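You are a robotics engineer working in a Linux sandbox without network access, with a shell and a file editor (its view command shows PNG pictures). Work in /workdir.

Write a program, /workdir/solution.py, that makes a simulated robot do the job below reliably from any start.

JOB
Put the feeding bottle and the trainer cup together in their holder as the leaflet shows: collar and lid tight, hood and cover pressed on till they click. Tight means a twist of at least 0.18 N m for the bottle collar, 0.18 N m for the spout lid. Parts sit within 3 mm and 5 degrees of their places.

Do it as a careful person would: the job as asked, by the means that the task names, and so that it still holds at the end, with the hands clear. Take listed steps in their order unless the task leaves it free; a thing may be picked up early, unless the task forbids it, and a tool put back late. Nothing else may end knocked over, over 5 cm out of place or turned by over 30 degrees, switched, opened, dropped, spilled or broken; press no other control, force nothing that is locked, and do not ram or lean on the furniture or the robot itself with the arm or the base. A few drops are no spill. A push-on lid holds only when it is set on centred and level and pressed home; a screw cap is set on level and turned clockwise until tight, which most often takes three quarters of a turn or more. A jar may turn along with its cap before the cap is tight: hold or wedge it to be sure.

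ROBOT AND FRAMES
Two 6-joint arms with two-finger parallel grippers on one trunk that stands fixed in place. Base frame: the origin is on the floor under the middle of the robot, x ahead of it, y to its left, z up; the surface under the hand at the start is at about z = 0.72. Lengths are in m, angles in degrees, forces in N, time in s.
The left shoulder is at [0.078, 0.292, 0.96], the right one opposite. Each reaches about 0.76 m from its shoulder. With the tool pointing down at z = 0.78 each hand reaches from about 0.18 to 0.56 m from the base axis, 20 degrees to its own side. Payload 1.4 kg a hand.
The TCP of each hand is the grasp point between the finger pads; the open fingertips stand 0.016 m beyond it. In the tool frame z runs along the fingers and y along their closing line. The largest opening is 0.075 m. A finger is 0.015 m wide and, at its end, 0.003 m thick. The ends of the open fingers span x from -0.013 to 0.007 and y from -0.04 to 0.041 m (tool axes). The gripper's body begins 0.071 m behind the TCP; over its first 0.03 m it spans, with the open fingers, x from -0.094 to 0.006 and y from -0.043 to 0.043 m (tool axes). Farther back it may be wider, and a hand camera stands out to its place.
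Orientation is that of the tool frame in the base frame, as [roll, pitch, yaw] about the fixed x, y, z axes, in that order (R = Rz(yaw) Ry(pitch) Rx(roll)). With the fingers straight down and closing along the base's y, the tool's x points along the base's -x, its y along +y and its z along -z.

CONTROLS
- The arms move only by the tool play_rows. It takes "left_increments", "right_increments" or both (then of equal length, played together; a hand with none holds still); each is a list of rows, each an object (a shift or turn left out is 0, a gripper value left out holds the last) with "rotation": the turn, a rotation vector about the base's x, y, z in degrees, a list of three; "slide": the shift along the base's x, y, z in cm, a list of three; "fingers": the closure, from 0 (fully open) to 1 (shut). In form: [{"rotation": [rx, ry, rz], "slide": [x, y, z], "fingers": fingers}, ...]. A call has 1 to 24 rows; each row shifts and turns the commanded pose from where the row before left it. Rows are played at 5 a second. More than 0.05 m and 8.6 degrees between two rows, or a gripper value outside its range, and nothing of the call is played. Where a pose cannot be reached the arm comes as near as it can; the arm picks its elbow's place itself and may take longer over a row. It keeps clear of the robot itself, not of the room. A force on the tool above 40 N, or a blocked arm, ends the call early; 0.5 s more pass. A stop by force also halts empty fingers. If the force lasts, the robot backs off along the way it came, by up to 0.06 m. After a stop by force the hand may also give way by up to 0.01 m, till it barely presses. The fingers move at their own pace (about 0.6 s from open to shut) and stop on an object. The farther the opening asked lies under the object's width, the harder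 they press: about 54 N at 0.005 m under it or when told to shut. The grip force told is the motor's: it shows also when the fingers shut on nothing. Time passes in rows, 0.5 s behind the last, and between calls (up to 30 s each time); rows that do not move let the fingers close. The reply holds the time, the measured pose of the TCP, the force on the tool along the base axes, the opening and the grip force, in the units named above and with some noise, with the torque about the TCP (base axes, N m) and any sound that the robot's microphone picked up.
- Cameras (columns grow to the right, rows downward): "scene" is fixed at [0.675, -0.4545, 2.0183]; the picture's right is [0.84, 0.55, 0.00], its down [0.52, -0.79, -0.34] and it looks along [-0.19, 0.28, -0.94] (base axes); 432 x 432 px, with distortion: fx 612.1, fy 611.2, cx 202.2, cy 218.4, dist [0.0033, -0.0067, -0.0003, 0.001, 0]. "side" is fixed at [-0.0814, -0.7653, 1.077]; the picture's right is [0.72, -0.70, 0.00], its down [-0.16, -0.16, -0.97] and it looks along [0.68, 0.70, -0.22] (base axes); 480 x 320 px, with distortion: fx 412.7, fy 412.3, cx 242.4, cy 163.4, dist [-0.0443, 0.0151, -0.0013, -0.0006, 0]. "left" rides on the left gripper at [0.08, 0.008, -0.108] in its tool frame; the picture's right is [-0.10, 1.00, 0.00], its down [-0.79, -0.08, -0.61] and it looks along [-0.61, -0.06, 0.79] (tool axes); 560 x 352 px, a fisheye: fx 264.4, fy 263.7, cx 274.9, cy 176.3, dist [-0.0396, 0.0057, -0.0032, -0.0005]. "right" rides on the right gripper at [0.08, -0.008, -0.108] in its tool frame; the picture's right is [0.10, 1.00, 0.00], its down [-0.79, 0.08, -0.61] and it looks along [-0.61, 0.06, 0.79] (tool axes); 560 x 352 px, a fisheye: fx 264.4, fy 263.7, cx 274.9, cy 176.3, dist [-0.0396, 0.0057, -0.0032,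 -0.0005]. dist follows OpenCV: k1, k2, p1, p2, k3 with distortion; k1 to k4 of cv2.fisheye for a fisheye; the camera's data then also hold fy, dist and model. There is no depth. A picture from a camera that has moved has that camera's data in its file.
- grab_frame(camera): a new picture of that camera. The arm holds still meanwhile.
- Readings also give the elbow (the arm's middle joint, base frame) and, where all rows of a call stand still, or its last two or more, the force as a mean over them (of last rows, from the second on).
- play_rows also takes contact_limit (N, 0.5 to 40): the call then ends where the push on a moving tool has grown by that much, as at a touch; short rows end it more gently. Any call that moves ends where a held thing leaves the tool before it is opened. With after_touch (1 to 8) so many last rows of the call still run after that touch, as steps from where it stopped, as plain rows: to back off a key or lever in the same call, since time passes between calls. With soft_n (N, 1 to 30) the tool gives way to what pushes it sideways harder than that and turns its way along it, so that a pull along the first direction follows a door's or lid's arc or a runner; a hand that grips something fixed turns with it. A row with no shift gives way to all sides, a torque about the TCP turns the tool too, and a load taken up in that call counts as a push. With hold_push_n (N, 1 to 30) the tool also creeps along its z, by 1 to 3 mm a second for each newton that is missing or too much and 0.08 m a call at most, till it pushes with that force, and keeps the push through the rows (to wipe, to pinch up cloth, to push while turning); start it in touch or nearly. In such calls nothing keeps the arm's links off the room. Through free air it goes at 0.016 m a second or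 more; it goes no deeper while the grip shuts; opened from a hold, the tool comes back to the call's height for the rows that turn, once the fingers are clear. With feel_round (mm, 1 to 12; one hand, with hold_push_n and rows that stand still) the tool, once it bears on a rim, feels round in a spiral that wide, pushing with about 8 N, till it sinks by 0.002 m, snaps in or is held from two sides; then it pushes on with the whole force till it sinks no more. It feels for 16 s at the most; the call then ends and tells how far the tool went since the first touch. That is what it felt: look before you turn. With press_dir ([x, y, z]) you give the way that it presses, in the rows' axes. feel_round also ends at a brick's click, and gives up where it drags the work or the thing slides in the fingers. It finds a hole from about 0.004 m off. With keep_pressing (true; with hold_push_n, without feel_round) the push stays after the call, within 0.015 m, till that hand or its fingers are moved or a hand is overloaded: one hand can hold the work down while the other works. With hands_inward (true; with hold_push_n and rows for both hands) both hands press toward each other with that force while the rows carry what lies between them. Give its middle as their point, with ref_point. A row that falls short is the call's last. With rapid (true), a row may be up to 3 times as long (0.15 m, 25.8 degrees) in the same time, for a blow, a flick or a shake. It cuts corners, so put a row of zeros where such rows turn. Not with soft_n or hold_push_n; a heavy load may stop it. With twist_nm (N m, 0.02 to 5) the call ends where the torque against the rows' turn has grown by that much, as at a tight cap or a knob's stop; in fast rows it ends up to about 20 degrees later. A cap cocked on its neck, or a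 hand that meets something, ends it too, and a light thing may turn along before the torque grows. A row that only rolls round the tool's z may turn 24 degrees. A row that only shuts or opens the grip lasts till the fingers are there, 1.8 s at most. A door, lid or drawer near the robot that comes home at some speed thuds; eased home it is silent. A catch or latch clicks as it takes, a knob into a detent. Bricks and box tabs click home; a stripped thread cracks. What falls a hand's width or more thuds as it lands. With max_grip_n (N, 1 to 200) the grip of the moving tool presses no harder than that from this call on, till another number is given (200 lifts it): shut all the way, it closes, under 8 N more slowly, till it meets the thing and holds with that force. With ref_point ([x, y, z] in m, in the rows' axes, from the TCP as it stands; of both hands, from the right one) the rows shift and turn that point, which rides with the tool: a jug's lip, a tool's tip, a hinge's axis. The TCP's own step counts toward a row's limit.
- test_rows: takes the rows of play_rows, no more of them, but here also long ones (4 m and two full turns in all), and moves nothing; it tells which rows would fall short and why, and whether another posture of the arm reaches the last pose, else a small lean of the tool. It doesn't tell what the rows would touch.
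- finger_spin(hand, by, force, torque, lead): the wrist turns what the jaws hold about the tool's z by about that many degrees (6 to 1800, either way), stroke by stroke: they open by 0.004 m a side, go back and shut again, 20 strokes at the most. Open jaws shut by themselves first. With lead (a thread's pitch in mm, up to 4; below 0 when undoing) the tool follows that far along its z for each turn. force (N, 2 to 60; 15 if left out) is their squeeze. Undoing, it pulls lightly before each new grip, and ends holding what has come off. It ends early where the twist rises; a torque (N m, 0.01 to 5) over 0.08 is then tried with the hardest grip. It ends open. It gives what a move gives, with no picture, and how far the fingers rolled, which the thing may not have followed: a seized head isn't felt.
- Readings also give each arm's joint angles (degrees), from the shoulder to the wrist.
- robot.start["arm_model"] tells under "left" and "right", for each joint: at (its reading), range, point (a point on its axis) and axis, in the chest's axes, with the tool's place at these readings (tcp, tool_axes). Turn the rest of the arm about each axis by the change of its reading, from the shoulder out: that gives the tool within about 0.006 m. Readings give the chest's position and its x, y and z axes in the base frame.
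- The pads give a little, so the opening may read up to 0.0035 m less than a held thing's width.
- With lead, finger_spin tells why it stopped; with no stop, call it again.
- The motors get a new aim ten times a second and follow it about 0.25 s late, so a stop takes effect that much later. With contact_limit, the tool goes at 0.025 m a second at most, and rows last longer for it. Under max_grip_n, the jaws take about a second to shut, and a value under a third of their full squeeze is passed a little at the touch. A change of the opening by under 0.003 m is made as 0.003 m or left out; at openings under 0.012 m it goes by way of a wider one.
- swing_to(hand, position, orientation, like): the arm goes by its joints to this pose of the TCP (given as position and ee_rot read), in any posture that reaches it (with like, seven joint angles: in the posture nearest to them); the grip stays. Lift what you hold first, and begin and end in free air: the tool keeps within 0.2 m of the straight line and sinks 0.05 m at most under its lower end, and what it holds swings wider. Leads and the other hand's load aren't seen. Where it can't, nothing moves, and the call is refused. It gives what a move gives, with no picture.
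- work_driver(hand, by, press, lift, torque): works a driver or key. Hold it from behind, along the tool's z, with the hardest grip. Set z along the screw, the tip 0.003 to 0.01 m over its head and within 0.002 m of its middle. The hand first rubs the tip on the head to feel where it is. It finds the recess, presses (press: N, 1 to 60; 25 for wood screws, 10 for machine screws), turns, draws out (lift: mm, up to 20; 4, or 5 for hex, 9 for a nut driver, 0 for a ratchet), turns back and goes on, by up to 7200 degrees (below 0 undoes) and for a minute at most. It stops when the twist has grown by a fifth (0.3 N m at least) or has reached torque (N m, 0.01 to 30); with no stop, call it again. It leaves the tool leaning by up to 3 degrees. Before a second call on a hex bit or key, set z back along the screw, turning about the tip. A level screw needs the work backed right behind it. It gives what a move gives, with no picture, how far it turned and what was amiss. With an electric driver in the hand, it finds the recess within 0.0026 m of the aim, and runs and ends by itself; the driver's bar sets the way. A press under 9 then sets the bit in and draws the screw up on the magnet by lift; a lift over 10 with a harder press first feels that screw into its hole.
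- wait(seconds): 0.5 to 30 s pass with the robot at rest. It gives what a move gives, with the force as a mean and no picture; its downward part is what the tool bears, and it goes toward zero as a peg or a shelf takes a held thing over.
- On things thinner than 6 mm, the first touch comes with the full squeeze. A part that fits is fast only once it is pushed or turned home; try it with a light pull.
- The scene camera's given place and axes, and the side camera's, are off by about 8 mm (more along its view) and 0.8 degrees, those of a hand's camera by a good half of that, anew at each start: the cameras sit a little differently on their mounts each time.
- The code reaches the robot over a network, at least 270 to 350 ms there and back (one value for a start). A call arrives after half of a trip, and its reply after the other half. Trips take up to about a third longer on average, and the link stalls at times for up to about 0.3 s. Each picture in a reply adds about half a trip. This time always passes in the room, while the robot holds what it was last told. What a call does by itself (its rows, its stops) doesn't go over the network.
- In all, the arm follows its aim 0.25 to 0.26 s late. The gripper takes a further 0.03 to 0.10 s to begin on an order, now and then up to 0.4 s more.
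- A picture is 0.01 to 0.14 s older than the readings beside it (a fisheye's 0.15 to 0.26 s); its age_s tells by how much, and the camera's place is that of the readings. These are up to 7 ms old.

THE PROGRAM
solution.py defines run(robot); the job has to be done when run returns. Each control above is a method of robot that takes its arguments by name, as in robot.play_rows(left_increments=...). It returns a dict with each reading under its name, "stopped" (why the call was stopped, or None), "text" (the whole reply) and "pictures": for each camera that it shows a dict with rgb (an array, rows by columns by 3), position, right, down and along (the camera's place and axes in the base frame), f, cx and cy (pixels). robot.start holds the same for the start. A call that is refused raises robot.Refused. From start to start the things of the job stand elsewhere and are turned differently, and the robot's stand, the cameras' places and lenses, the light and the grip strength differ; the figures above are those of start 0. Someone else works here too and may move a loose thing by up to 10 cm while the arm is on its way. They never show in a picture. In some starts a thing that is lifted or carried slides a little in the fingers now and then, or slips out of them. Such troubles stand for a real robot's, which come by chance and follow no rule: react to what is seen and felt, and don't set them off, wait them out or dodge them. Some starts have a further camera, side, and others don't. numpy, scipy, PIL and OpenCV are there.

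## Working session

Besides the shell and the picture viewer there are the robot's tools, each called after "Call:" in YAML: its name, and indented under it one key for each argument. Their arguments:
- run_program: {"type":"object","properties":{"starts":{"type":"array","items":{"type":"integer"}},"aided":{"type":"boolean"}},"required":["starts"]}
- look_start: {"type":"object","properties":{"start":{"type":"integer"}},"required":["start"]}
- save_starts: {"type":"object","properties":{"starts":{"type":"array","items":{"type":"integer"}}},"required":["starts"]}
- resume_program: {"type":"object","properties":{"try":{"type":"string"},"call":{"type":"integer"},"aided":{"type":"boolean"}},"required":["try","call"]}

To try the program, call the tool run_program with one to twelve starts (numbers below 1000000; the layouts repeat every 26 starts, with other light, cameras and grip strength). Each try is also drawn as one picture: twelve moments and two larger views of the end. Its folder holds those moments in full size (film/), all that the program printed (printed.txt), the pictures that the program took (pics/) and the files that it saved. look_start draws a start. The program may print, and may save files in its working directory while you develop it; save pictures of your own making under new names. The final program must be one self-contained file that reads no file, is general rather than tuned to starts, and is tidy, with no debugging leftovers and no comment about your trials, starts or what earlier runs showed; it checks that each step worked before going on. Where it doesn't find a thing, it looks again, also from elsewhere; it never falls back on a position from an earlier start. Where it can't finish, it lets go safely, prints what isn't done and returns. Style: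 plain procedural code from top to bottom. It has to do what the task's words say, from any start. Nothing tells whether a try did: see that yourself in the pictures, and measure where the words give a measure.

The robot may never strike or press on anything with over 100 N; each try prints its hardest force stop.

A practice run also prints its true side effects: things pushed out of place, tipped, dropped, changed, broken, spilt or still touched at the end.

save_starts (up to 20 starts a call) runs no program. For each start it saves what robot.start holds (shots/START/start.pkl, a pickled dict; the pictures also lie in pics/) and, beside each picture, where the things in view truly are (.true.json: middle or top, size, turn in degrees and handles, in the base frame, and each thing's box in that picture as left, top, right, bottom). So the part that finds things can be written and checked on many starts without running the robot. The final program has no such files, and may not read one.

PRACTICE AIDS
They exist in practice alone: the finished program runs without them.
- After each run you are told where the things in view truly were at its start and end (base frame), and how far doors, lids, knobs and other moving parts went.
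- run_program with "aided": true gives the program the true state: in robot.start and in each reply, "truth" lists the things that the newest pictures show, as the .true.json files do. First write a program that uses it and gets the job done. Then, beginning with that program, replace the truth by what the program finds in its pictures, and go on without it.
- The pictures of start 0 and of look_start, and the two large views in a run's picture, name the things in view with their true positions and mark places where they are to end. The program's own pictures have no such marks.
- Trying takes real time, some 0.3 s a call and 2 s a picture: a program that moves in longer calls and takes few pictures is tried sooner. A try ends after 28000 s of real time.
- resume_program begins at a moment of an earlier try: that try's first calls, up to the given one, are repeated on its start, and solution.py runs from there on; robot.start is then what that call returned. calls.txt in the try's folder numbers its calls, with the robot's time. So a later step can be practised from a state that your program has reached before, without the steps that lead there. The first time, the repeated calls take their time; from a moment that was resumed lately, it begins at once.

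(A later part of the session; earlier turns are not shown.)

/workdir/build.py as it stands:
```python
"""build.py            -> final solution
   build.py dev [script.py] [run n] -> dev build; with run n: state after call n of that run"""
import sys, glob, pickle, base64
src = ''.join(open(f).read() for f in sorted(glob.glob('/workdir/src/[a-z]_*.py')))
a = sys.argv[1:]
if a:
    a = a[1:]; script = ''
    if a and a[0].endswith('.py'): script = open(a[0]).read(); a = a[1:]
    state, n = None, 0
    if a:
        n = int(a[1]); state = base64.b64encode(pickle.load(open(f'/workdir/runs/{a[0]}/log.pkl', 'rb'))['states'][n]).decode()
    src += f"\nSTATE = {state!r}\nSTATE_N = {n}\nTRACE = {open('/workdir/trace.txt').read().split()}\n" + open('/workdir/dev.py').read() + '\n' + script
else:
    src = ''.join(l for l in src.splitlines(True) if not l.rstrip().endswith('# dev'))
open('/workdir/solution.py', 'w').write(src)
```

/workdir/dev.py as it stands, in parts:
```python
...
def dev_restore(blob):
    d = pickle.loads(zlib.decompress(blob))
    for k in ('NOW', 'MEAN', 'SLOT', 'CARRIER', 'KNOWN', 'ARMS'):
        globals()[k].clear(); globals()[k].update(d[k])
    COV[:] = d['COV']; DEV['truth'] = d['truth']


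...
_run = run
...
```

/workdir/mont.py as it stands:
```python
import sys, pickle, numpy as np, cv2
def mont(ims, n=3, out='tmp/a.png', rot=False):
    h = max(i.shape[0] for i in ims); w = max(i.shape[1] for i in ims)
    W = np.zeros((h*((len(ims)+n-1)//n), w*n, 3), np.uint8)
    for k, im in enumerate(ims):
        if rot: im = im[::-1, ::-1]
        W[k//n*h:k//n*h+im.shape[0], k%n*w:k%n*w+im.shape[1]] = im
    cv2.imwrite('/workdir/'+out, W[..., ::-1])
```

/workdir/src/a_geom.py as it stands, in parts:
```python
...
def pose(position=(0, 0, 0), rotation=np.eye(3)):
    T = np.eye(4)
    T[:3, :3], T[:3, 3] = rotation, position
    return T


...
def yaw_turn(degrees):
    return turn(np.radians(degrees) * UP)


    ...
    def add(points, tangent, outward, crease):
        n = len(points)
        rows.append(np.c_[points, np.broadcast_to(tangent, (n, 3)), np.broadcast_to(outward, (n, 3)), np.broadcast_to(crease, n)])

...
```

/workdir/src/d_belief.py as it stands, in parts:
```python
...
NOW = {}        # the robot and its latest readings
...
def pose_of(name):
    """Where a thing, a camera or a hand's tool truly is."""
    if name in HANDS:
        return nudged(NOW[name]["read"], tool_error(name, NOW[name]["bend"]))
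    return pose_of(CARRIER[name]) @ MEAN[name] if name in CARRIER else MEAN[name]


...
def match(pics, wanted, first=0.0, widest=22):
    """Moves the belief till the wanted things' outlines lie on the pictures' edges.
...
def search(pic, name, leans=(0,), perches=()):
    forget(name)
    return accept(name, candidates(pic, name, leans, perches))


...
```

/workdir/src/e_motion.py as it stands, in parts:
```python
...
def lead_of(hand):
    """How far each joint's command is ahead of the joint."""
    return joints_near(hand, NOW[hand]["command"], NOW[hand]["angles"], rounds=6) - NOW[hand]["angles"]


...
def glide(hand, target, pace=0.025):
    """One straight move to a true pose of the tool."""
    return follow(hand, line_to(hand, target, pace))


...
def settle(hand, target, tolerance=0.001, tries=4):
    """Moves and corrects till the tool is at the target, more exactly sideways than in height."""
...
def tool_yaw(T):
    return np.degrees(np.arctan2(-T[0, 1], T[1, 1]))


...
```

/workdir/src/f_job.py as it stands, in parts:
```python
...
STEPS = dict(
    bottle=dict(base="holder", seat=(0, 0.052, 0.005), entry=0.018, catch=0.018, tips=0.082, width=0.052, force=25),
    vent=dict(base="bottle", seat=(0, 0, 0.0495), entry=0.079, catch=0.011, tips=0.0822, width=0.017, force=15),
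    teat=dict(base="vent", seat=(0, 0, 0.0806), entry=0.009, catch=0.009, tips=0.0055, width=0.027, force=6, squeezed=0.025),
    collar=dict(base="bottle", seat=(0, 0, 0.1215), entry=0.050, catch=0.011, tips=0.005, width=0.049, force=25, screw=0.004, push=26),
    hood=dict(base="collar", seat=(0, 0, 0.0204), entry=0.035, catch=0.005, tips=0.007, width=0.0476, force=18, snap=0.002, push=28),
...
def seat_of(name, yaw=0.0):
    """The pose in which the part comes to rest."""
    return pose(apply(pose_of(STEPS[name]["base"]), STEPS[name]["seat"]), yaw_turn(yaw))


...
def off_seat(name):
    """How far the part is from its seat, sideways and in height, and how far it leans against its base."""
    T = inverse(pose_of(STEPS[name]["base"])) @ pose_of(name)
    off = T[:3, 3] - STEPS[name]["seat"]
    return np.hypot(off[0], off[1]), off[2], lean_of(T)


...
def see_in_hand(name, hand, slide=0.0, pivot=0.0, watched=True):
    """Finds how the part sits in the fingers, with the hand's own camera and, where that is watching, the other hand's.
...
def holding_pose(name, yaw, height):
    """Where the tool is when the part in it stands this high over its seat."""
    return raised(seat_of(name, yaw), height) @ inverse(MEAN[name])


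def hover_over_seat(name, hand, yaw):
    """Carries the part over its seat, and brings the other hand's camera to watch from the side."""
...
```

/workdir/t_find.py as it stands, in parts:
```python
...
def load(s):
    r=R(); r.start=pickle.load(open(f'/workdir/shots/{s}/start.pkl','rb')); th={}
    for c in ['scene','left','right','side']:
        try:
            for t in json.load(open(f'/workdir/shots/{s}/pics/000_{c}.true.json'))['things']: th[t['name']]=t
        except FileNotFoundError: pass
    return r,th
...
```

```bash
cd /workdir && for s in 1046 1063 1061 1048; do echo "-- $s"; grep -E "NOTE|Trouble|tight|Traceback|Error" runs/033_start$s/printed.txt | cut -c1-130; done; for s in 1063 1046; do echo "-- $s"; sed -n '/set_on teat/,/release teat/p' runs/033_start$s/printed.txt | grep -vE "fit lr .?vent" | cut -c1-135; done
```

```text
-- 1046
NOTE MODE {'neck': False, 'blind': False}
== #182 screw_tight collar
The collar is tight at a twist of 0.32 N m.
NOTE slide cup 1 0.41 0.85 [ 6.1  0.3 12.3 -0.2 -1.2  0.1]
== #462 screw_tight lid
The lid is tight at a twist of 0.27 N m.
NOTE final ['vent', 'teat'] [] 0.5
-- 1063
NOTE MODE {'neck': False, 'blind': False}
== #197 screw_tight collar
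The collar is tight at a twist of 0.21 N m.
== #462 screw_tight lid
The lid is tight at a twist of 0.24 N m.
NOTE final ['vent', 'teat'] [] -0.6
-- 1061
NOTE MODE {'neck': True, 'blind': False}
NOTE NECK bottle 0.03799999999999999
NOTE slide bottle 2 0.59 0.67 [16.9  0.3 34.2 -0.1  1.7  0. ]
Trouble: the teat has been moved.
== #220 screw_tight collar
The collar is tight at a twist of 0.22 N m.
NOTE NECK cup 0.034
NOTE slide cup 2 0.25 0.68 [14.5  0.1 30.3  0.1  1.2 -0. ]
== #499 screw_tight lid
The lid is tight at a twist of 0.33 N m.
NOTE final ['vent', 'teat'] [] 0.4
-- 1048
NOTE MODE {'neck': True, 'blind': True}
NOTE NECK bottle 0.03799999999999999
Trouble: test: not seen.
NOTE examine bottle [(np.float64(0.68), 0), (np.float64(0.61), 0), (np.float64(0.6), 0), (np.float64(0.59), 0), (np.float64(0.59),
NOTE examine bottle [(np.float64(1.58), 0), (np.float64(1.53), 0), (np.float64(1.51), 0), (np.float64(1.5), 0), (np.float64(1.5), 
== #206 screw_tight collar
The collar is tight at a twist of 0.23 N m.
NOTE NECK cup 0.034
Trouble: test: not seen.
NOTE examine cup [(np.float64(0.93), 0), (np.float64(0.85), 1), (np.float64(0.85), 1), (np.float64(0.85), 0), (np.float64(0.85), 0
NOTE examine cup [(np.float64(1.9), 0), (np.float64(1.83), 1), (np.float64(1.83), 1), (np.float64(1.83), 1), (np.float64(1.83), 1)
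== #518 screw_tight lid
The lid is tight at a twist of 0.29 N m.
NOTE final ['vent', 'teat'] [] 0.4
-- 1063
== #118 set_on teat left 150
  #119 t194 l 6x cmd[ -0.8   0.4 145.7] rot[ 0.1 -0.8  0.1] mv[  3.2   2.4 146.7] F[-1.3  0.6 -1.3] Tz-0.01 op24.8 g1   
  #120 t195 l 1x cmd[-3.9 -2.  -7.2] rot[-0.8  0.7  0. ] mv[-1.4 -1.6 -0.8] F[ 4.9 -1.5  0.4] Tz-0.03 op24.8 g2   
  #121 t198 l 8x cmd[ 19.6 -94.9  -6.2] rot[  0.3  -0.5 -42.8] mv[ 16.2 -91.3  -3.2] F[-4.8  3.  -0.2] Tz0.05 op24.8 g2   
  #122 t199 l 1x cmd[ -3.5   3.2 -11. ] rot[1.  0.6 0.1] mv[ 0.9 -1.8 -5.2] F[-0.4 -0.2  1.5] Tz-0.01 op24.8 g2   
  #123 t203 r 14x cmd[ 27.6 309.2 -62.9] rot[ 17.7 -14.1   5.8] mv[ 28.4 306.6 -52.7] F[0.9 1.9 1.2] Tz0.00 op74.9 g0   
  #124 t204 r 1x cmd[4.8 4.2 6.9] rot[ 0.6 -0.7 -0.3] mv[ 1.4  0.9 -0.2] F[-2.  -2.7  0.2] Tz0.03 op74.9 g0   
 #126 fit lr teat true[  2.  52. 156.] yaw-133.0 tilt1 err[-0.2  0.7 -0.4] lean1.2 | 
  #127 t208 l 2x cmd[-0.6  0.1 -2.5] rot[ 0.8  0.9 -0.2] mv[-1.8  0.8 -7.7] F[-2.1  1.4 -0.7] Tz0.02 op24.8 g1   
  #128 t209 l 1x cmd[-0.4 -0.7  7.4] rot[-0.9 -1.1  0.7] mv[0.4 0.  0. ] F[ 3.8 -2.   1.1] Tz-0.01 op24.8 g0   
  #129 t210 l 1x cmd[-2.4 -1.5  1.4] rot[-0.6  0.5 -0.3] mv[-2.  -0.1  0.3] F[ 1.9 -0.8 -0.4] Tz-0.03 op24.8 g1   
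  #130 t211 l 1x cmd[ 4.7 -1.   2.9] rot[-0.2 -0.5 -0.3] mv[ 0.6 -0.9  0.9] F[ 0.6 -1.  -0.8] Tz0.00 op24.8 g1   
 #132 fit lr teat true[  0.  52. 149.] yaw-133.0 tilt0 err[-0.9  0.5 -0.5] lean0.3 | 
  #133 t214 l 1x cmd[ 0.6  0.6 -5.9] rot[ 0.7 -0.1  0.4] mv[ 1.3 -0.4  0. ] F[-1.1  2.  -0.8] Tz-0.03 op24.8 g1   
  #134 t215 l 1x cmd[-3.1  2.5 -5.4] rot[-0.   1.2 -0.2] mv[ 0.   0.2 -0.2] F[-0.1 -0.2  0.8] Tz-0.01 op24.8 g1   
  #135 t216 l 1x cmd[-2.8  1.9 -4.4] rot[ 0.8  0.8 -0.2] mv[-1.2  0.8 -1.6] F[ 0.9 -0.9  1.2] Tz-0.03 op24.8 g1   
  #136 t217 l 1x cmd[ 3.3 -2.2  3.3] rot[-0.5 -0.8 -0.2] mv[-0.2  0.  -0.1] F[-0.9  0.3 -1.3] Tz0.01 op24.8 g1   
  #137 t218 l 1x cmd[ 3.5 -1.5  2.8] rot[-0.3 -0.6  0.6] mv[ 2.4 -1.   1.5] F[-0.8  0.2  0.4] Tz-0.04 op24.8 g1   
  #138 t220 l 5x cmd[ -5.4   1.8 -14.5] rot[ 0.8  0.8 -0.1] mv[-1.8  0.3 -8.8] F[0.7 0.2 1.3] Tz-0.02 op24.8 g0   
 #140 fit lr teat true[  1.  52. 141.] yaw-134.0 tilt2 err[-1.   0.3 -1. ] lean1.0 | 
dip -4.4 1.7
  #141 t224 l 4x cmd[ 1.6 -0.3  5.5] rot[-1.9 -2.   0.3] mv[ 1.3 -0.8 -4.9] F[ 3.2 -0.8  1.3] Tz0.01 op24.8 g1   
 #143 fit lr teat true[  1.  51. 136.] yaw-134.0 tilt1 err[-0.3  0.6 -0.8] lean0.4 | 
down [ 0.8 -0.3  0.5]
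== #143 release teat left
-- 1046
== #111 set_on teat left 165
  #112 t191 l 6x cmd[ -0.9   0.3 145.7] rot[-0.  -0.3  0. ] mv[  1.3   0.9 143.6] F[ 0.8 -1.  -2.3] Tz-0.01 op25.2 g2   
  #113 t193 l 7x cmd[ 18.4 -92.7 -12.8] rot[  0.5   4.3 -36.6] mv[ 21.5 -93.2   0. ] F[-6.6  3.9 -1.2] Tz0.02 op25.2 g1   
  #114 t195 l 1x cmd[1.2 2.6 0.5] rot[-0.6 -0.9  0.2] mv[-0.1 -0.1 -6.4] F[ 3.1 -0.9  0.2] Tz0.02 op25.2 g2   
  #115 t199 r 14x cmd[ 85.5 305.6 -60.5] rot[ 17.5 -17.7   3.6] mv[ 83.3 305.5 -54.3] F[ 0.2 -1.4  0.5] Tz0.02 op75.1 g0   
 #117 fit lr teat true[  3.  49. 156.] yaw-127.0 tilt3 err[-0.4  0.  -0.5] lean1.6 | 
  #118 t202 l 2x cmd[-1.2  2.1 -4.5] rot[-1.1 -1.5  0.1] mv[-2.2  0.9 -6.8] F[ 7.  -3.7  1.1] Tz0.00 op25.2 g2   
  #119 t204 l 1x cmd[0.1 0.1 0.1] rot[-0.2  0.   0.3] mv[ 0.2  1.1 -0.6] F[ 1.9 -1.3  0. ] Tz0.01 op25.2 g2   
 #121 fit lr teat true[  0.  49. 149.] yaw-128.0 tilt1 err[ 0.2  1.  -0.4] lean0.5 | 
  #122 t207 l 1x cmd[ 1.7  3.1 -1.7] rot[ 0.4 -0.6  0.9] mv[ 0.7  1.4 -1.7] F[ 4.  -1.7  0.5] Tz-0.06 op25.2 g2   
  #123 t209 l 4x cmd[ -2.1  -0.5 -20. ] rot[ 0.3  1.5 -1. ] mv[ 0.4 -1.3 -6.4] F[-4.2  2.3  0.2] Tz-0.02 op25.2 g1   
 #125 fit lr teat true[  2.  50. 142.] yaw-128.0 tilt1 err[-0.4  0.9 -0.9] lean0.3 | 
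dip -3.3 0.4
  #126 t213 l 4x cmd[-0.6 -1.1 -7.6] rot[0.4 0.  0.7] mv[-0.3 -0.4 -6.1] F[ 1.3 -0.1  0.6] Tz-0.05 op25.2 g2   
 #128 fit lr teat true[  1.  50. 136.] yaw-128.0 tilt0 err[ 0.6  0.8 -0.9] lean0.2 | 
down [ 0.8 -0.2  0.9]
== #128 release teat left
```

```bash
cd /workdir && python3 - <<'EOF'
import glob,re,numpy as np
from collections import Counter
cnt=Counter(); fail=Counter(); miss={}
for d in sorted(glob.glob('runs/02[589]*')+glob.glob('runs/03[013]*')):
    T=open(d+'/printed.txt').read().split('\n'); name=None; hist=[]; base=None; lastmv=None; seq=[]
    for l in T:
        m=re.match(r'== #\d+ set_on (\w+)',l)
        if m: name=m.group(1); hist=[]; base=np.array([0,52. if name=='bottle' else -52.]); seq=[]
        m=re.match(r' #\d+ fit \w+ \??(\w+)(?:\(old\))? true\[(.*?)\] yaw\S+ tilt(\S+)',l)
        if m and name:
            v=np.array(m.group(2).split(),float)
            if m.group(1)==name: hist.append((v[:2]-base,m.group(3)))
            else: base=v[:2]
        m=re.search(r'mv\[(.*?)\]',l)
        if m: lastmv=np.array(m.group(1).split(),float)
        if l.startswith('dip') and len(hist)>1:
            h,lean=map(float,l.split()[1:3]); ok=h<-2 and lean<5
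            cnt[name]+=1; fail[name]+=not ok; miss.setdefault(name,[]).append(np.hypot(*lastmv[:2]))
            seq.append(f"{'OK' if ok else 'x'} h{h} l{lean} before{hist[-2][0]} mv{lastmv} after{hist[-1][0]} t{hist[-1][1]}")
            if ok and len(seq)>1: print(d[5:],name); [print('     ',s) for s in seq]
print(cnt,fail,{k:np.round(np.percentile(v,[50,90,100]),1) for k,v in miss.items()})
EOF
```

```text
025_start27 teat
      x h-1.6 l8.7 before[0. 0.] mv[-0.6 -1.5 -6.9] after[ 4. -2.] t9
      x h-0.3 l8.5 before[1. 0.] mv[ 2.9 -0.1 -5.8] after[ 4. -3.] t8
      OK h-6.4 l2.7 before[-1. -2.] mv[ 0.2 -0.4 -9.1] after[1. 0.] t2
025_start29 teat
      x h-0.0 l3.3 before[-1. -1.] mv[ 0.7 -1.4 -5. ] after[ 2. -3.] t3
      x h0.3 l1.4 before[-1. -1.] mv[ 1.6 -1.1 -4.7] after[2. 0.] t1
      x h-0.5 l0.7 before[ 2. -1.] mv[ 0.7 -0.4 -4.2] after[1. 0.] t0
      OK h-4.2 l0.5 before[0. 1.] mv[ 0.1  0.9 -7.7] after[0. 0.] t1
025_start31 ring
      x h-1.0 l1.8 before[0. 0.] mv[ 0.7  1.3 -3.5] after[1. 0.] t2
      OK h-4.1 l0.5 before[ 2. -1.] mv[ 1.6 -0.2 -6.1] after[0. 0.] t0
025_start32 teat
      x h-2.7 l5.2 before[-2. -2.] mv[ 1.6 -1.3 -7.5] after[ 2. -2.] t6
      x h-0.4 l1.0 before[2. 0.] mv[ 2.2 -1.5 -3.9] after[ 2. -1.] t1
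      x h0.3 l0.4 before[ 0. -1.] mv[ 2.1 -1.6 -3.8] after[2. 0.] t0
      OK h-3.2 l0.2 before[ 2. -1.] mv[-0.4 -0.2 -5.5] after[1. 0.] t0
025_start32 ring
      x h0.1 l0.7 before[1. 1.] mv[ 0.3 -1.5 -4.6] after[0. 2.] t0
      x h-1.7 l4.6 before[-2.  0.] mv[ 0.6 -1.4 -8.8] after[0. 1.] t4
      x h-0.5 l1.4 before[ 1. -2.] mv[ 2.2  1.8 -4.8] after[2. 1.] t2
      x h-0.0 l0.4 before[0. 0.] mv[ 1.6  1.4 -4.2] after[2. 2.] t0
      x h-1.2 l0.3 before[0. 1.] mv[ 2.6 -0.5 -3.4] after[0. 0.] t0
      x h-0.2 l0.3 before[2. 0.] mv[ 1.4  0.1 -4.4] after[3. 1.] t0
      x h-0.1 l0.4 before[ 1. -2.] mv[ 1.7 -1.9 -5.2] after[3. 2.] t0
      OK h-2.3 l0.2 before[1. 0.] mv[-1.3  0.3 -6.9] after[ 0. -1.] t0
025_start32 lid
      x h-0.0 l1.0 before[-2.  0.] mv[ 0.5 -0.1 -4.2] after[1. 3.] t1
      OK h-6.2 l0.7 before[0. 0.] mv[ -0.8  -0.1 -10.2] after[0. 0.] t0
025_start33 teat
      x h-1.9 l8.4 before[0. 0.] mv[ 2.2 -1.6 -3.7] after[ 3. -2.] t8
      x h-1.2 l0.8 before[0. 0.] mv[ 2.4  0.8 -4.9] after[0. 1.] t0
      OK h-3.2 l0.1 before[0. 1.] mv[ 0.7  0.3 -7.5] after[0. 0.] t0
025_start33 ring
      x h-0.6 l0.9 before[0. 0.] mv[ 3.7  4.1 -1.5] after[2. 1.] t1
      x h-0.1 l0.7 before[1. 0.] mv[ 0.3  0.9 -6.7] after[1. 3.] t0
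      OK h-3.7 l0.6 before[0. 1.] mv[-0.1  0.  -7.4] after[0. 0.] t1
025_start33 lid
      x h-1.0 l0.2 before[ 1. -1.] mv[ 0.4  1.  -4.9] after[1. 0.] t1
      OK h-3.1 l0.3 before[-1.  0.] mv[ 0.6 -0.3 -6.9] after[1. 0.] t0
025_start34 teat
      x h-0.5 l5.5 before[0. 0.] mv[ 2.1 -0.3 -4.7] after[ 2. -2.] t6
      OK h-4.9 l0.6 before[ 1. -1.] mv[ 0.1 -0.5 -8.6] after[-1.  0.] t2
025_start34 ring
      x h-0.3 l0.3 before[ 0. -1.] mv[ 0.8 -1.9 -6.9] after[1. 2.] t0
      OK h-5.8 l0.1 before[-1. -2.] mv[-1.   0.9 -8.2] after[-1. -1.] t0
025_start38 ring
      x h-0.2 l0.5 before[0. 0.] mv[ 0.3  2.2 -3.6] after[2. 2.] t0
      OK h-4.6 l0.2 before[ 0. -1.] mv[ -2.4   0.1 -11.6] after[0. 1.] t0
025_start40 collar
      x h-0.7 l0.5 before[0. 0.] mv[ 2.1  0.4 -2.9] after[2. 0.] t1
      OK h-2.8 l0.9 before[1. 1.] mv[ 0.   0.5 -7.3] after[1. 0.] t1
025_start40 ring
      x h-1.9 l0.6 before[0. 0.] mv[-0.6  0.6 -5. ] after[ 1. -1.] t0
      OK h-3.6 l0.1 before[0. 0.] mv[ -0.3  -2.8 -10. ] after[-1. -1.] t0
025_start42 teat
      x h-1.8 l6.9 before[-2. -1.] mv[ 0.4 -1.2 -5.9] after[ 2. -2.] t6
      OK h-5.7 l1.1 before[-1. -1.] mv[-0.9 -0.2 -9.8] after[0. 0.] t0
025_start43 cover
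      x h-1.9 l0.4 before[-1.  1.] mv[ 0.4  0.  -5.6] after[1. 0.] t0
      OK h-3.7 l0.3 before[-1. -1.] mv[ 0.4  0.4 -6.3] after[0. 0.] t0
025_start50 teat
      x h-1.6 l9.8 before[1. 1.] mv[ 1.4 -2.1 -6.3] after[ 5. -2.] t11
      OK h-6.0 l4.1 before[ 1. -4.] mv[ 0.3  0.4 -8.9] after[1. 0.] t4
029_start0 vent
      x h-0.7 l0.4 before[-1.  1.] mv[ 1.1 -0.8 -3.8] after[2. 0.] t2
      OK h-5.5 l0.7 before[0. 0.] mv[ 0.  -0.6 -8.8] after[1. 1.] t1
029_start0 teat
      x h0.0 l0.4 before[0. 1.] mv[ 0.8 -1.3 -3.4] after[ 0. -1.] t0
      x h-0.2 l1.1 before[-1.  0.] mv[ 2.  -0.3 -3.9] after[ 1. -1.] t1
      x h0.1 l1.1 before[0. 0.] mv[ 3.1 -0.8 -3.8] after[ 2. -1.] t1
      x h0.1 l0.8 before[0. 1.] mv[ 1.3 -1.7 -3.4] after[1. 0.] t0
      x h-0.2 l4.0 before[ 1. -2.] mv[ 2.3 -1.5 -2.8] after[ 2. -2.] t5
      x h-0.9 l9.1 before[ 1. -2.] mv[ 3.  -3.2 -3.9] after[ 5. -4.] t10
      OK h-7.4 l0.9 before[1. 1.] mv[ -0.3   0.4 -10.9] after[-1. -1.] t1
029_start0 ring
      x h-0.4 l0.4 before[2. 0.] mv[ 1.2  0.4 -5.3] after[2. 0.] t0
      OK h-6.5 l0.3 before[ 1. -2.] mv[ -0.9  -2.2 -10.1] after[-1. -1.] t0
029_start4 teat
      x h-1.2 l0.4 before[-1.  0.] mv[ 1.8 -1.3 -6.7] after[0. 0.] t2
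      OK h-5.1 l2.0 before[-1. -1.] mv[ 0.6 -0.3 -6.5] after[0. 0.] t1
029_start40 cup
      x h-0.7 l0.2 before[-1. -1.] mv[ 0.9  1.3 -3. ] after[0. 0.] t0
      OK h-2.5 l0.2 before[-1.  0.] mv[-2.4  0.5 -7.6] after[0. 0.] t0
029_start40 lid
      x h-1.0 l1.2 before[-1.  2.] mv[ 0.1  0.9 -5.8] after[1. 0.] t1
      OK h-3.5 l0.5 before[ 2. -1.] mv[ 0.3  2.9 -5. ] after[2. 0.] t0
029_start7 teat
      x h-0.7 l4.7 before[ 0. -1.] mv[ 2.2 -3.1 -3.9] after[ 2. -1.] t4
      x h-0.2 l0.3 before[ 2. -1.] mv[ 2.5 -0.8 -3.4] after[ 1. -1.] t1
      OK h-3.1 l2.4 before[ 1. -1.] mv[ 2.  -1.  -5.6] after[1. 0.] t1
030_start66 teat
      x h-1.7 l8.8 before[0. 0.] mv[ 2.1 -0.8 -5.3] after[ 3. -2.] t8
      x h0.2 l1.0 before[ 0. -1.] mv[ 3.5 -2.  -2.7] after[ 2. -1.] t0
      OK h-4.5 l1.0 before[2. 0.] mv[ 0.  -0.4 -7.5] after[1. 0.] t1
030_start68 teat
      x h0.3 l0.4 before[ 0. -1.] mv[ 1.1 -2.6 -3. ] after[1. 0.] t1
      OK h-4.3 l0.8 before[1. 0.] mv[-0.1  0.6 -6.8] after[ 0. -1.] t0
033_start1061 collar
      x h-0.2 l0.8 before[-1.  0.] mv[ 1.7  0.6 -3.4] after[ 1. -2.] t1
      OK h-2.4 l0.7 before[-1. -1.] mv[ 0.8 -0.2 -5. ] after[ 0. -1.] t1
Counter({'teat': 49, 'ring': 30, 'bottle': 27, 'vent': 26, 'collar': 25, 'cup': 25, 'hood': 23, 'lid': 23, 'cover': 21}) Counter({'teat': 25, 'ring': 14, 'lid': 3, 'collar': 2, 'vent': 1, 'cup': 1, 'cover': 1, 'bottle': 0, 'hood': 0}) {'bottle': array([1.3, 2.5, 4. ]), 'vent': array([1.2, 2. , 2.5]), 'teat': array([1.8, 3. , 4.4]), 'collar': array([0.7, 1.7, 2.1]), 'hood': array([1. , 1.8, 2.1]), 'cup': array([1.1, 2.5, 3.9]), 'ring': array([1.6, 2.8, 5.5]), 'lid': array([1.1, 2.4, 2.9]), 'cover': array([0.8, 1.8, 3.8])}
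```

```bash
cd /workdir && cat > t30.py <<'EOF'
from devlib import *
rows={}
for d in sorted(glob.glob('runs/02[59]*')+glob.glob('runs/03[013]*')):
    L=pickle.load(open(d+'/log.pkl','rb')); C={c['n']:c for c in L['calls']}
    name=None
    for l in open(d+'/printed.txt'):
        m=re.match(r'== #\d+ set_on (\w+) (\w+)',l)
        if m: name,hand=m.groups()
        m=re.match(r'  #(\d+) t',l)
        if m: n=int(m.group(1))
        if l.startswith('dip'):
            h,lean=map(float,l.split()[1:3]); ok=h<-2 and lean<5
            try:
                dev_restore(L['states'][n-1]); A=pose_of(name); s=seat_of(name); hd=yaw_turn(tool_yaw(pose_of(hand))); q0=NOW[hand]['angles'].copy(); ld=lead_of(hand)
                dev_restore(L['states'][n]); B=pose_of(name); dq=NOW[hand]['angles']-q0
            except KeyError: continue
            rows.setdefault(name,[]).append(np.r_[ok,1000*(A[:3,3]-s[:3,3])@hd,1000*(B[:3,3]-A[:3,3])@hd,np.degrees(dq),np.degrees(ld)])
np.set_printoptions(precision=1)
for k,v in rows.items():
    v=np.array(v)
    for ok in (1,0):
        w=v[v[:,0]==ok]
        if len(w)>2: print(k,'ok' if ok else 'XX',len(w),'start',w[:,1:4].mean(0),w[:,1:3].std(0),'move',w[:,4:7].mean(0),w[:,4:6].std(0),'dq',np.round(w[:,7:13].mean(0),2).tolist())
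pickle.dump(rows,open('tmp/dips.pkl','wb'))
EOF
python3 t30.py
```

```text
bottle ok 27 start [ 0.2 -0.2 21.1] [1.  0.5] move [-0.6  0.2 -7.9] [1.6 1.1] dq [0.01, 0.55, 1.07, -1.59, 0.05, -0.06]
vent ok 25 start [ 0.5 -0.4 14. ] [0.6 0.6] move [-0.5  0.6 -7.8] [1.2 1.1] dq [-0.0, 0.47, 1.17, -1.58, 0.01, -0.02]
teat ok 24 start [-0.1  0.2 11.8] [0.9 0.5] move [-0.  -0.4 -7.7] [1.1 0.9] dq [0.03, 0.41, 1.24, -1.67, -0.09, -0.04]
teat XX 25 start [ 0.   0.  12.2] [0.5 0.6] move [ 2.4 -0.2 -4.5] [0.9 1. ] dq [0.04, 0.17, 0.97, -1.76, 0.05, 0.05]
collar ok 23 start [ 0.2 -0.  14. ] [0.6 0.4] move [-0.2  0.1 -7.2] [0.8 0.7] dq [-0.03, 0.33, 1.25, -1.65, -0.02, 0.01]
hood ok 23 start [0.2 0.1 8.1] [0.6 0.4] move [-0.  -0.4 -7.7] [0.8 0.8] dq [0.04, 0.23, 1.44, -1.75, -0.07, -0.01]
cup ok 24 start [ 0.1 -0.1 21.1] [1.  0.7] move [-0.5  0.3 -7.4] [1.3 1.2] dq [-0.02, 0.61, 0.79, -1.4, -0.11, 0.01]
ring ok 16 start [ 0.3  0.2 25.6] [1.1 0.6] move [-0.6 -0.3 -8.4] [1.4 0.9] dq [-0.05, 0.65, 0.97, -1.55, -0.04, -0.01]
ring XX 14 start [ 0.4  0.4 25.5] [1.4 1.2] move [ 1.3  0.2 -4.8] [1.3 1.6] dq [-0.02, 0.32, 0.81, -1.6, 0.04, -0.02]
lid ok 20 start [ 0.3 -0.1 17.4] [0.9 0.8] move [-0.2  0.3 -7.8] [1.  1.3] dq [0.01, 0.55, 1.0, -1.58, 0.01, 0.09]
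lid XX 3 start [ 0.6 -0.1 17.8] [0.9 0.2] move [ 0.7  0.2 -4.9] [0.3 0.3] dq [-0.01, 0.35, 0.7, -1.3, -0.15, -0.04]
cover ok 20 start [-0.  -0.1  8.9] [0.7 0.5] move [ 0.1  0.4 -7.2] [0.9 0.9] dq [0.03, 0.34, 1.16, -1.63, -0.02, 0.03]
```

```bash
cd /workdir && python3 - <<'EOF'
import pickle,numpy as np
np.set_printoptions(precision=1,suppress=True,linewidth=200)
R=pickle.load(open('tmp/dips.pkl','rb'))
for k in ('teat','ring'):
    v=np.array(R[k]); v=v[np.argsort(v[:,1])]
    print(k)
    for r in v: print('ok' if r[0] else 'XX', r[1:3], 'h%.1f'%r[3], 'mv',r[4:7], 'lead', np.round(r[14:17],2).tolist())
EOF
```

```text
teat
ok [-1.9  1. ] h9.7 mv [ 1.6 -2.  -3.8] lead [0.65, 0.2, 0.27]
ok [-1.4  0.1] h10.3 mv [ 0.7  0.2 -6.5] lead [-0.49, -0.67, 0.42]
ok [-1.   0.4] h11.5 mv [ 1.2 -1.3 -7.8] lead [-0.68, 0.63, 0.1]
XX [-0.8 -0.7] h13.4 mv [ 2.4  0.1 -6.5] lead [0.26, -0.46, 0.23]
XX [-0.8 -1.1] h11.9 mv [ 1.7  2.  -4.9] lead [0.83, -0.54, -0.43]
XX [-0.7  1. ] h11.8 mv [ 3.6 -1.7 -3.9] lead [-0.14, -0.64, 0.15]
ok [-0.6  0.2] h11.5 mv [-0.1 -1.7 -6.4] lead [-0.91, -0.37, 0.19]
ok [-0.5 -0.1] h11.8 mv [ 0.1 -0.4 -7.4] lead [-0.73, 0.36, 0.1]
ok [-0.5 -0.2] h12.4 mv [ 0.6  0.7 -7.4] lead [-0.84, 0.63, -0.6]
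ok [-0.4  0.4] h11.9 mv [ 0.3 -1.3 -8.4] lead [0.84, -0.6, 0.44]
XX [-0.3  0.2] h11.9 mv [ 1.6 -0.9 -3.2] lead [-0.88, 0.43, -0.11]
ok [-0.3 -0.1] h12.0 mv [ -0.8   0.  -10.9] lead [-0.79, 0.41, -0.15]
ok [-0.3 -0.3] h11.6 mv [ 1.  -0.9 -6.3] lead [-0.74, 0.33, -0.25]
ok [-0.3 -0.2] h11.9 mv [ 0.4 -0.4 -8.5] lead [-0.82, 0.54, -0.46]
ok [-0.3 -0.1] h11.7 mv [ 0.3 -0.  -9.1] lead [-0.43, -0.56, 0.43]
XX [-0.3  1.1] h11.6 mv [ 2.1 -0.9 -3.3] lead [-0.84, 0.53, -0.42]
ok [-0.3 -0.5] h11.8 mv [-0.3  0.4 -6.8] lead [-0.9, 0.66, -0.59]
XX [-0.3  0.2] h12.6 mv [ 2.2 -0.2 -7.4] lead [0.73, -0.43, 0.37]
XX [-0.3 -0.8] h10.9 mv [ 2.9 -0.2 -2.7] lead [-0.85, -0.09, 0.48]
XX [-0.2 -0.4] h12.7 mv [ 3.3  1.1 -3.7] lead [-0.21, -0.43, -0.02]
XX [-0.2 -0.3] h12.2 mv [ 2.1  0.8 -4.7] lead [0.52, -0.53, 0.39]
ok [-0.1  0.3] h12.3 mv [ 0.6 -0.1 -7.8] lead [0.84, 0.34, -0.22]
XX [-0.1 -0.7] h12.1 mv [ 2.9  0.1 -3.9] lead [-0.79, 0.49, -0.39]
XX [-0.1  0.4] h11.4 mv [ 3.  -0.3 -3.8] lead [-0.87, 0.34, -0.42]
XX [-0.1  0.8] h11.5 mv [ 4.4 -1.1 -3.8] lead [0.59, 0.45, 0.36]
ok [-0.1  0.2] h10.9 mv [-0.7  0.3 -6.7] lead [-0.28, -0.26, -0.31]
ok [-0.   0.8] h11.8 mv [-0.4  0.7 -7.6] lead [0.14, 0.49, -0.34]
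XX [-0.  -0.6] h12.4 mv [ 2.   0.8 -3.8] lead [-0.27, -0.54, 0.42]
XX [0.  0.3] h11.8 mv [ 2.4 -1.7 -3. ] lead [-0.15, 0.51, -0.25]
ok [0.  0.4] h12.3 mv [-1.  -0.4 -9.6] lead [-0.7, 0.47, -0.34]
ok [ 0.  -0.4] h12.4 mv [ 2.5  0.3 -5.7] lead [-0.83, 0.6, -0.48]
ok [ 0.1 -0.5] h11.9 mv [ 0.2  0.6 -8.9] lead [-0.86, 0.59, -0.46]
XX [0.1 0.2] h12.5 mv [ 1.5 -0.9 -5. ] lead [0.93, -0.68, 0.56]
ok [0.2 0.1] h12.3 mv [-0.1 -0.3 -8.5] lead [-0.18, 0.35, -0.21]
XX [0.2 0.3] h12.0 mv [ 2.9 -0.1 -3.7] lead [-0.81, -0.05, -0.36]
XX [ 0.2 -0. ] h11.3 mv [ 4.2  0.2 -2.7] lead [0.82, -0.67, 0.68]
ok [ 0.2 -0.2] h12.7 mv [ -0.4   0.4 -10.9] lead [0.8, -0.42, 0.32]
XX [0.3 0. ] h12.8 mv [ 2.2 -0.1 -4.7] lead [0.59, -0.49, 0.4]
XX [ 0.4 -0.2] h13.0 mv [ 2.7  0.7 -3.5] lead [-0.7, 0.41, -0.26]
XX [ 0.4 -0.1] h11.9 mv [ 0.9  0.1 -4.2] lead [0.17, -0.62, 0.57]
XX [0.5 0.4] h12.9 mv [ 2.1 -1.8 -6.2] lead [-0.03, -0.19, -0.35]
XX [0.5 0.3] h12.1 mv [ 1.1 -0.7 -5.9] lead [0.6, 0.27, -0.41]
XX [0.5 0.1] h12.0 mv [ 2.3  0.3 -5.3] lead [0.75, -0.12, 0.38]
ok [0.6 1.4] h10.9 mv [-0.3 -0.3 -5.5] lead [0.39, 0.42, -0.15]
XX [ 0.9 -1.4] h13.2 mv [ 2.7  1.4 -5.5] lead [0.45, 0.01, -0.45]
ok [1.1 0.1] h11.9 mv [-1.5 -1.1 -8.3] lead [-0.94, 0.71, -0.45]
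XX [1.3 0.9] h13.5 mv [ 0.3 -1.7 -6.7] lead [-0.16, 0.67, -0.42]
ok [1.7 0.2] h12.8 mv [-1.8 -0.7 -8.7] lead [0.59, -0.32, -0.21]
ok [2.6 0.9] h13.1 mv [-2.8 -3.  -8.2] lead [0.07, -0.16, -0.32]
ring
ok [-2.4  0.6] h24.0 mv [ 2.8 -1.3 -5.6] lead [-0.02, 0.45, 0.12]
XX [-2.2 -0.4] h23.8 mv [ 2.5 -0.9 -3.3] lead [-0.86, 0.51, 0.24]
XX [-2.1 -2. ] h22.4 mv [ 4.8  3.1 -1.3] lead [-0.84, 0.32, 0.33]
ok [-1.2 -0.3] h24.2 mv [ 1.5 -0.1 -6.1] lead [-0.73, -0.7, 0.48]
ok [-0.9 -1.3] h24.4 mv [-0.8  1.2 -8.1] lead [0.87, 0.02, 0.45]
XX [-0.3 -0.4] h25.0 mv [ 2.5  1.5 -4.7] lead [-0.19, -0.01, 0.21]
XX [-0.2  0. ] h24.2 mv [ 0.1  0.7 -4.8] lead [-0.38, 0.46, 0.26]
ok [-0.2  0.6] h25.5 mv [-0.   0.  -7.2] lead [-0.44, 0.74, -0.69]
ok [-0.1 -0.3] h25.6 mv [ 0.2  0.5 -8.3] lead [-0.78, 0.52, -0.42]
XX [ 0.  -0.6] h24.4 mv [ 0.8  1.3 -3.6] lead [0.62, -0.52, 0.39]
XX [0.1 0.4] h25.0 mv [ 1.8  1.2 -4. ] lead [-0.79, 0.39, -0.25]
ok [0.1 0.2] h25.3 mv [ 1.5 -0.5 -7.1] lead [0.07, -0.35, -0.4]
XX [ 0.2 -0.1] h26.0 mv [ 1.3  0.1 -5.2] lead [0.75, -0.54, 0.4]
ok [0.3 0.2] h24.6 mv [-0.3 -0.  -6.7] lead [0.83, 0.37, -0.2]
ok [ 0.3 -0.6] h25.0 mv [-1.2  0.4 -6.7] lead [-0.05, 0.3, -0.2]
ok [ 0.4 -0.3] h24.8 mv [-0.4  0.4 -7.5] lead [0.74, -0.5, -0.02]
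ok [0.5 0.9] h25.3 mv [ -1.6  -1.8 -10.1] lead [0.03, 0.49, -0.28]
XX [0.5 0.2] h25.5 mv [ 1.4 -0.1 -4.3] lead [-0.24, -0.57, -0.33]
ok [ 0.6 -0.1] h25.3 mv [-1.4  0.8 -9.3] lead [0.33, 0.54, -0.38]
XX [ 0.8 -0.1] h24.7 mv [ 0.5  2.2 -3.8] lead [-0.52, 0.48, -0.26]
ok [0.8 1.4] h27.6 mv [-1.7 -2.1 -9.9] lead [-0.46, -0.36, -0.41]
ok [1.1 1.1] h27.7 mv [ -1.7  -1.7 -11.2] lead [0.54, 0.51, -0.07]
XX [1.1 2.2] h25.9 mv [ 1.4 -2.1 -5.1] lead [-0.81, 0.68, -0.32]
ok [1.5 0.2] h27.5 mv [ -2.5   0.1 -11.2] lead [0.58, -0.28, 0.08]
XX [1.5 0.7] h28.1 mv [ 0.5  1.  -6.6] lead [-0.89, 0.29, -0.22]
ok [1.6 0.2] h27.4 mv [ -1.3  -0.2 -10.2] lead [-0.14, -0.22, 0.2]
XX [1.6 1.7] h28.4 mv [ 0.2 -1.6 -8.7] lead [0.78, 0.02, 0.04]
XX [2.  1.2] h25.8 mv [-0.2 -1.5 -4.5] lead [0.86, -0.11, 0.14]
ok [ 2.3 -0.1] h26.1 mv [-2.5 -0.8 -9.1] lead [-0.8, 0.65, -0.29]
XX [2.8 2.4] h28.4 mv [ 0.3 -1.9 -6.8] lead [-0.83, 0.17, -0.42]
```

```bash
cd /workdir && cat > s10.py <<'EOF'
_set_on = set_on; DONE = set()
def set_on(name, hand, yaw):
    if name in ('teat', 'ring') and name not in DONE:
        DONE.add(name)
        entry, catch = STEPS[name]["entry"], STEPS[name]["catch"]
        hover_over_seat(name, hand, yaw)
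        if entry > catch:
            settle(hand, holding_pose(name, yaw, entry + 0.005), 0.002)
            settle(hand, holding_pose(name, yaw, catch + 0.012), 0.002)
            see_in_hand(name, hand, 1, 2)
        for i in np.random.default_rng(int(NOW['reply']['time_s'] * 10)).permutation(24):
            off, pace = [-2, -1, 0, 1][i % 4], [0.002, 0.0008][i // 4 % 2]
            hd = yaw_turn(tool_yaw(pose_of(hand)))
            aside = pose(hd @ (off / 1000, 0, 0))
            settle(hand, aside @ holding_pose(name, yaw, catch + 0.005), 0.001)
            see_in_hand(name, hand)
            settle(hand, aside @ holding_pose(name, yaw, catch + 0.003), 0.0006, 5)
            A = 1000 * (pose_of(name)[:3, 3] - seat_of(name)[:3, 3]) @ hd
            glide(hand, aside @ holding_pose(name, yaw, catch - 0.005), pace)
            see_in_hand(name, hand, 1, 5)
            _, height, lean = off_seat(name)
            B = 1000 * (pose_of(name)[:3, 3] - seat_of(name)[:3, 3]) @ hd
            print('EXP', name, off, pace, int(height < catch - 0.002 and lean < 5), *np.round(np.r_[A, B, lean], 1))
            glide(hand, holding_pose(name, yaw, catch + 0.006), 0.003)
    return _set_on(name, hand, yaw)
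_fit_part = fit_part
def fit_part(name):
    if name == 'lid':
        return False
    if name in ('collar', 'hood'):
        return True
    return _fit_part(name)
def script():
    _run(NOW['robot'])
EOF
python3 build.py dev s10.py
```

```text
(no output)
```

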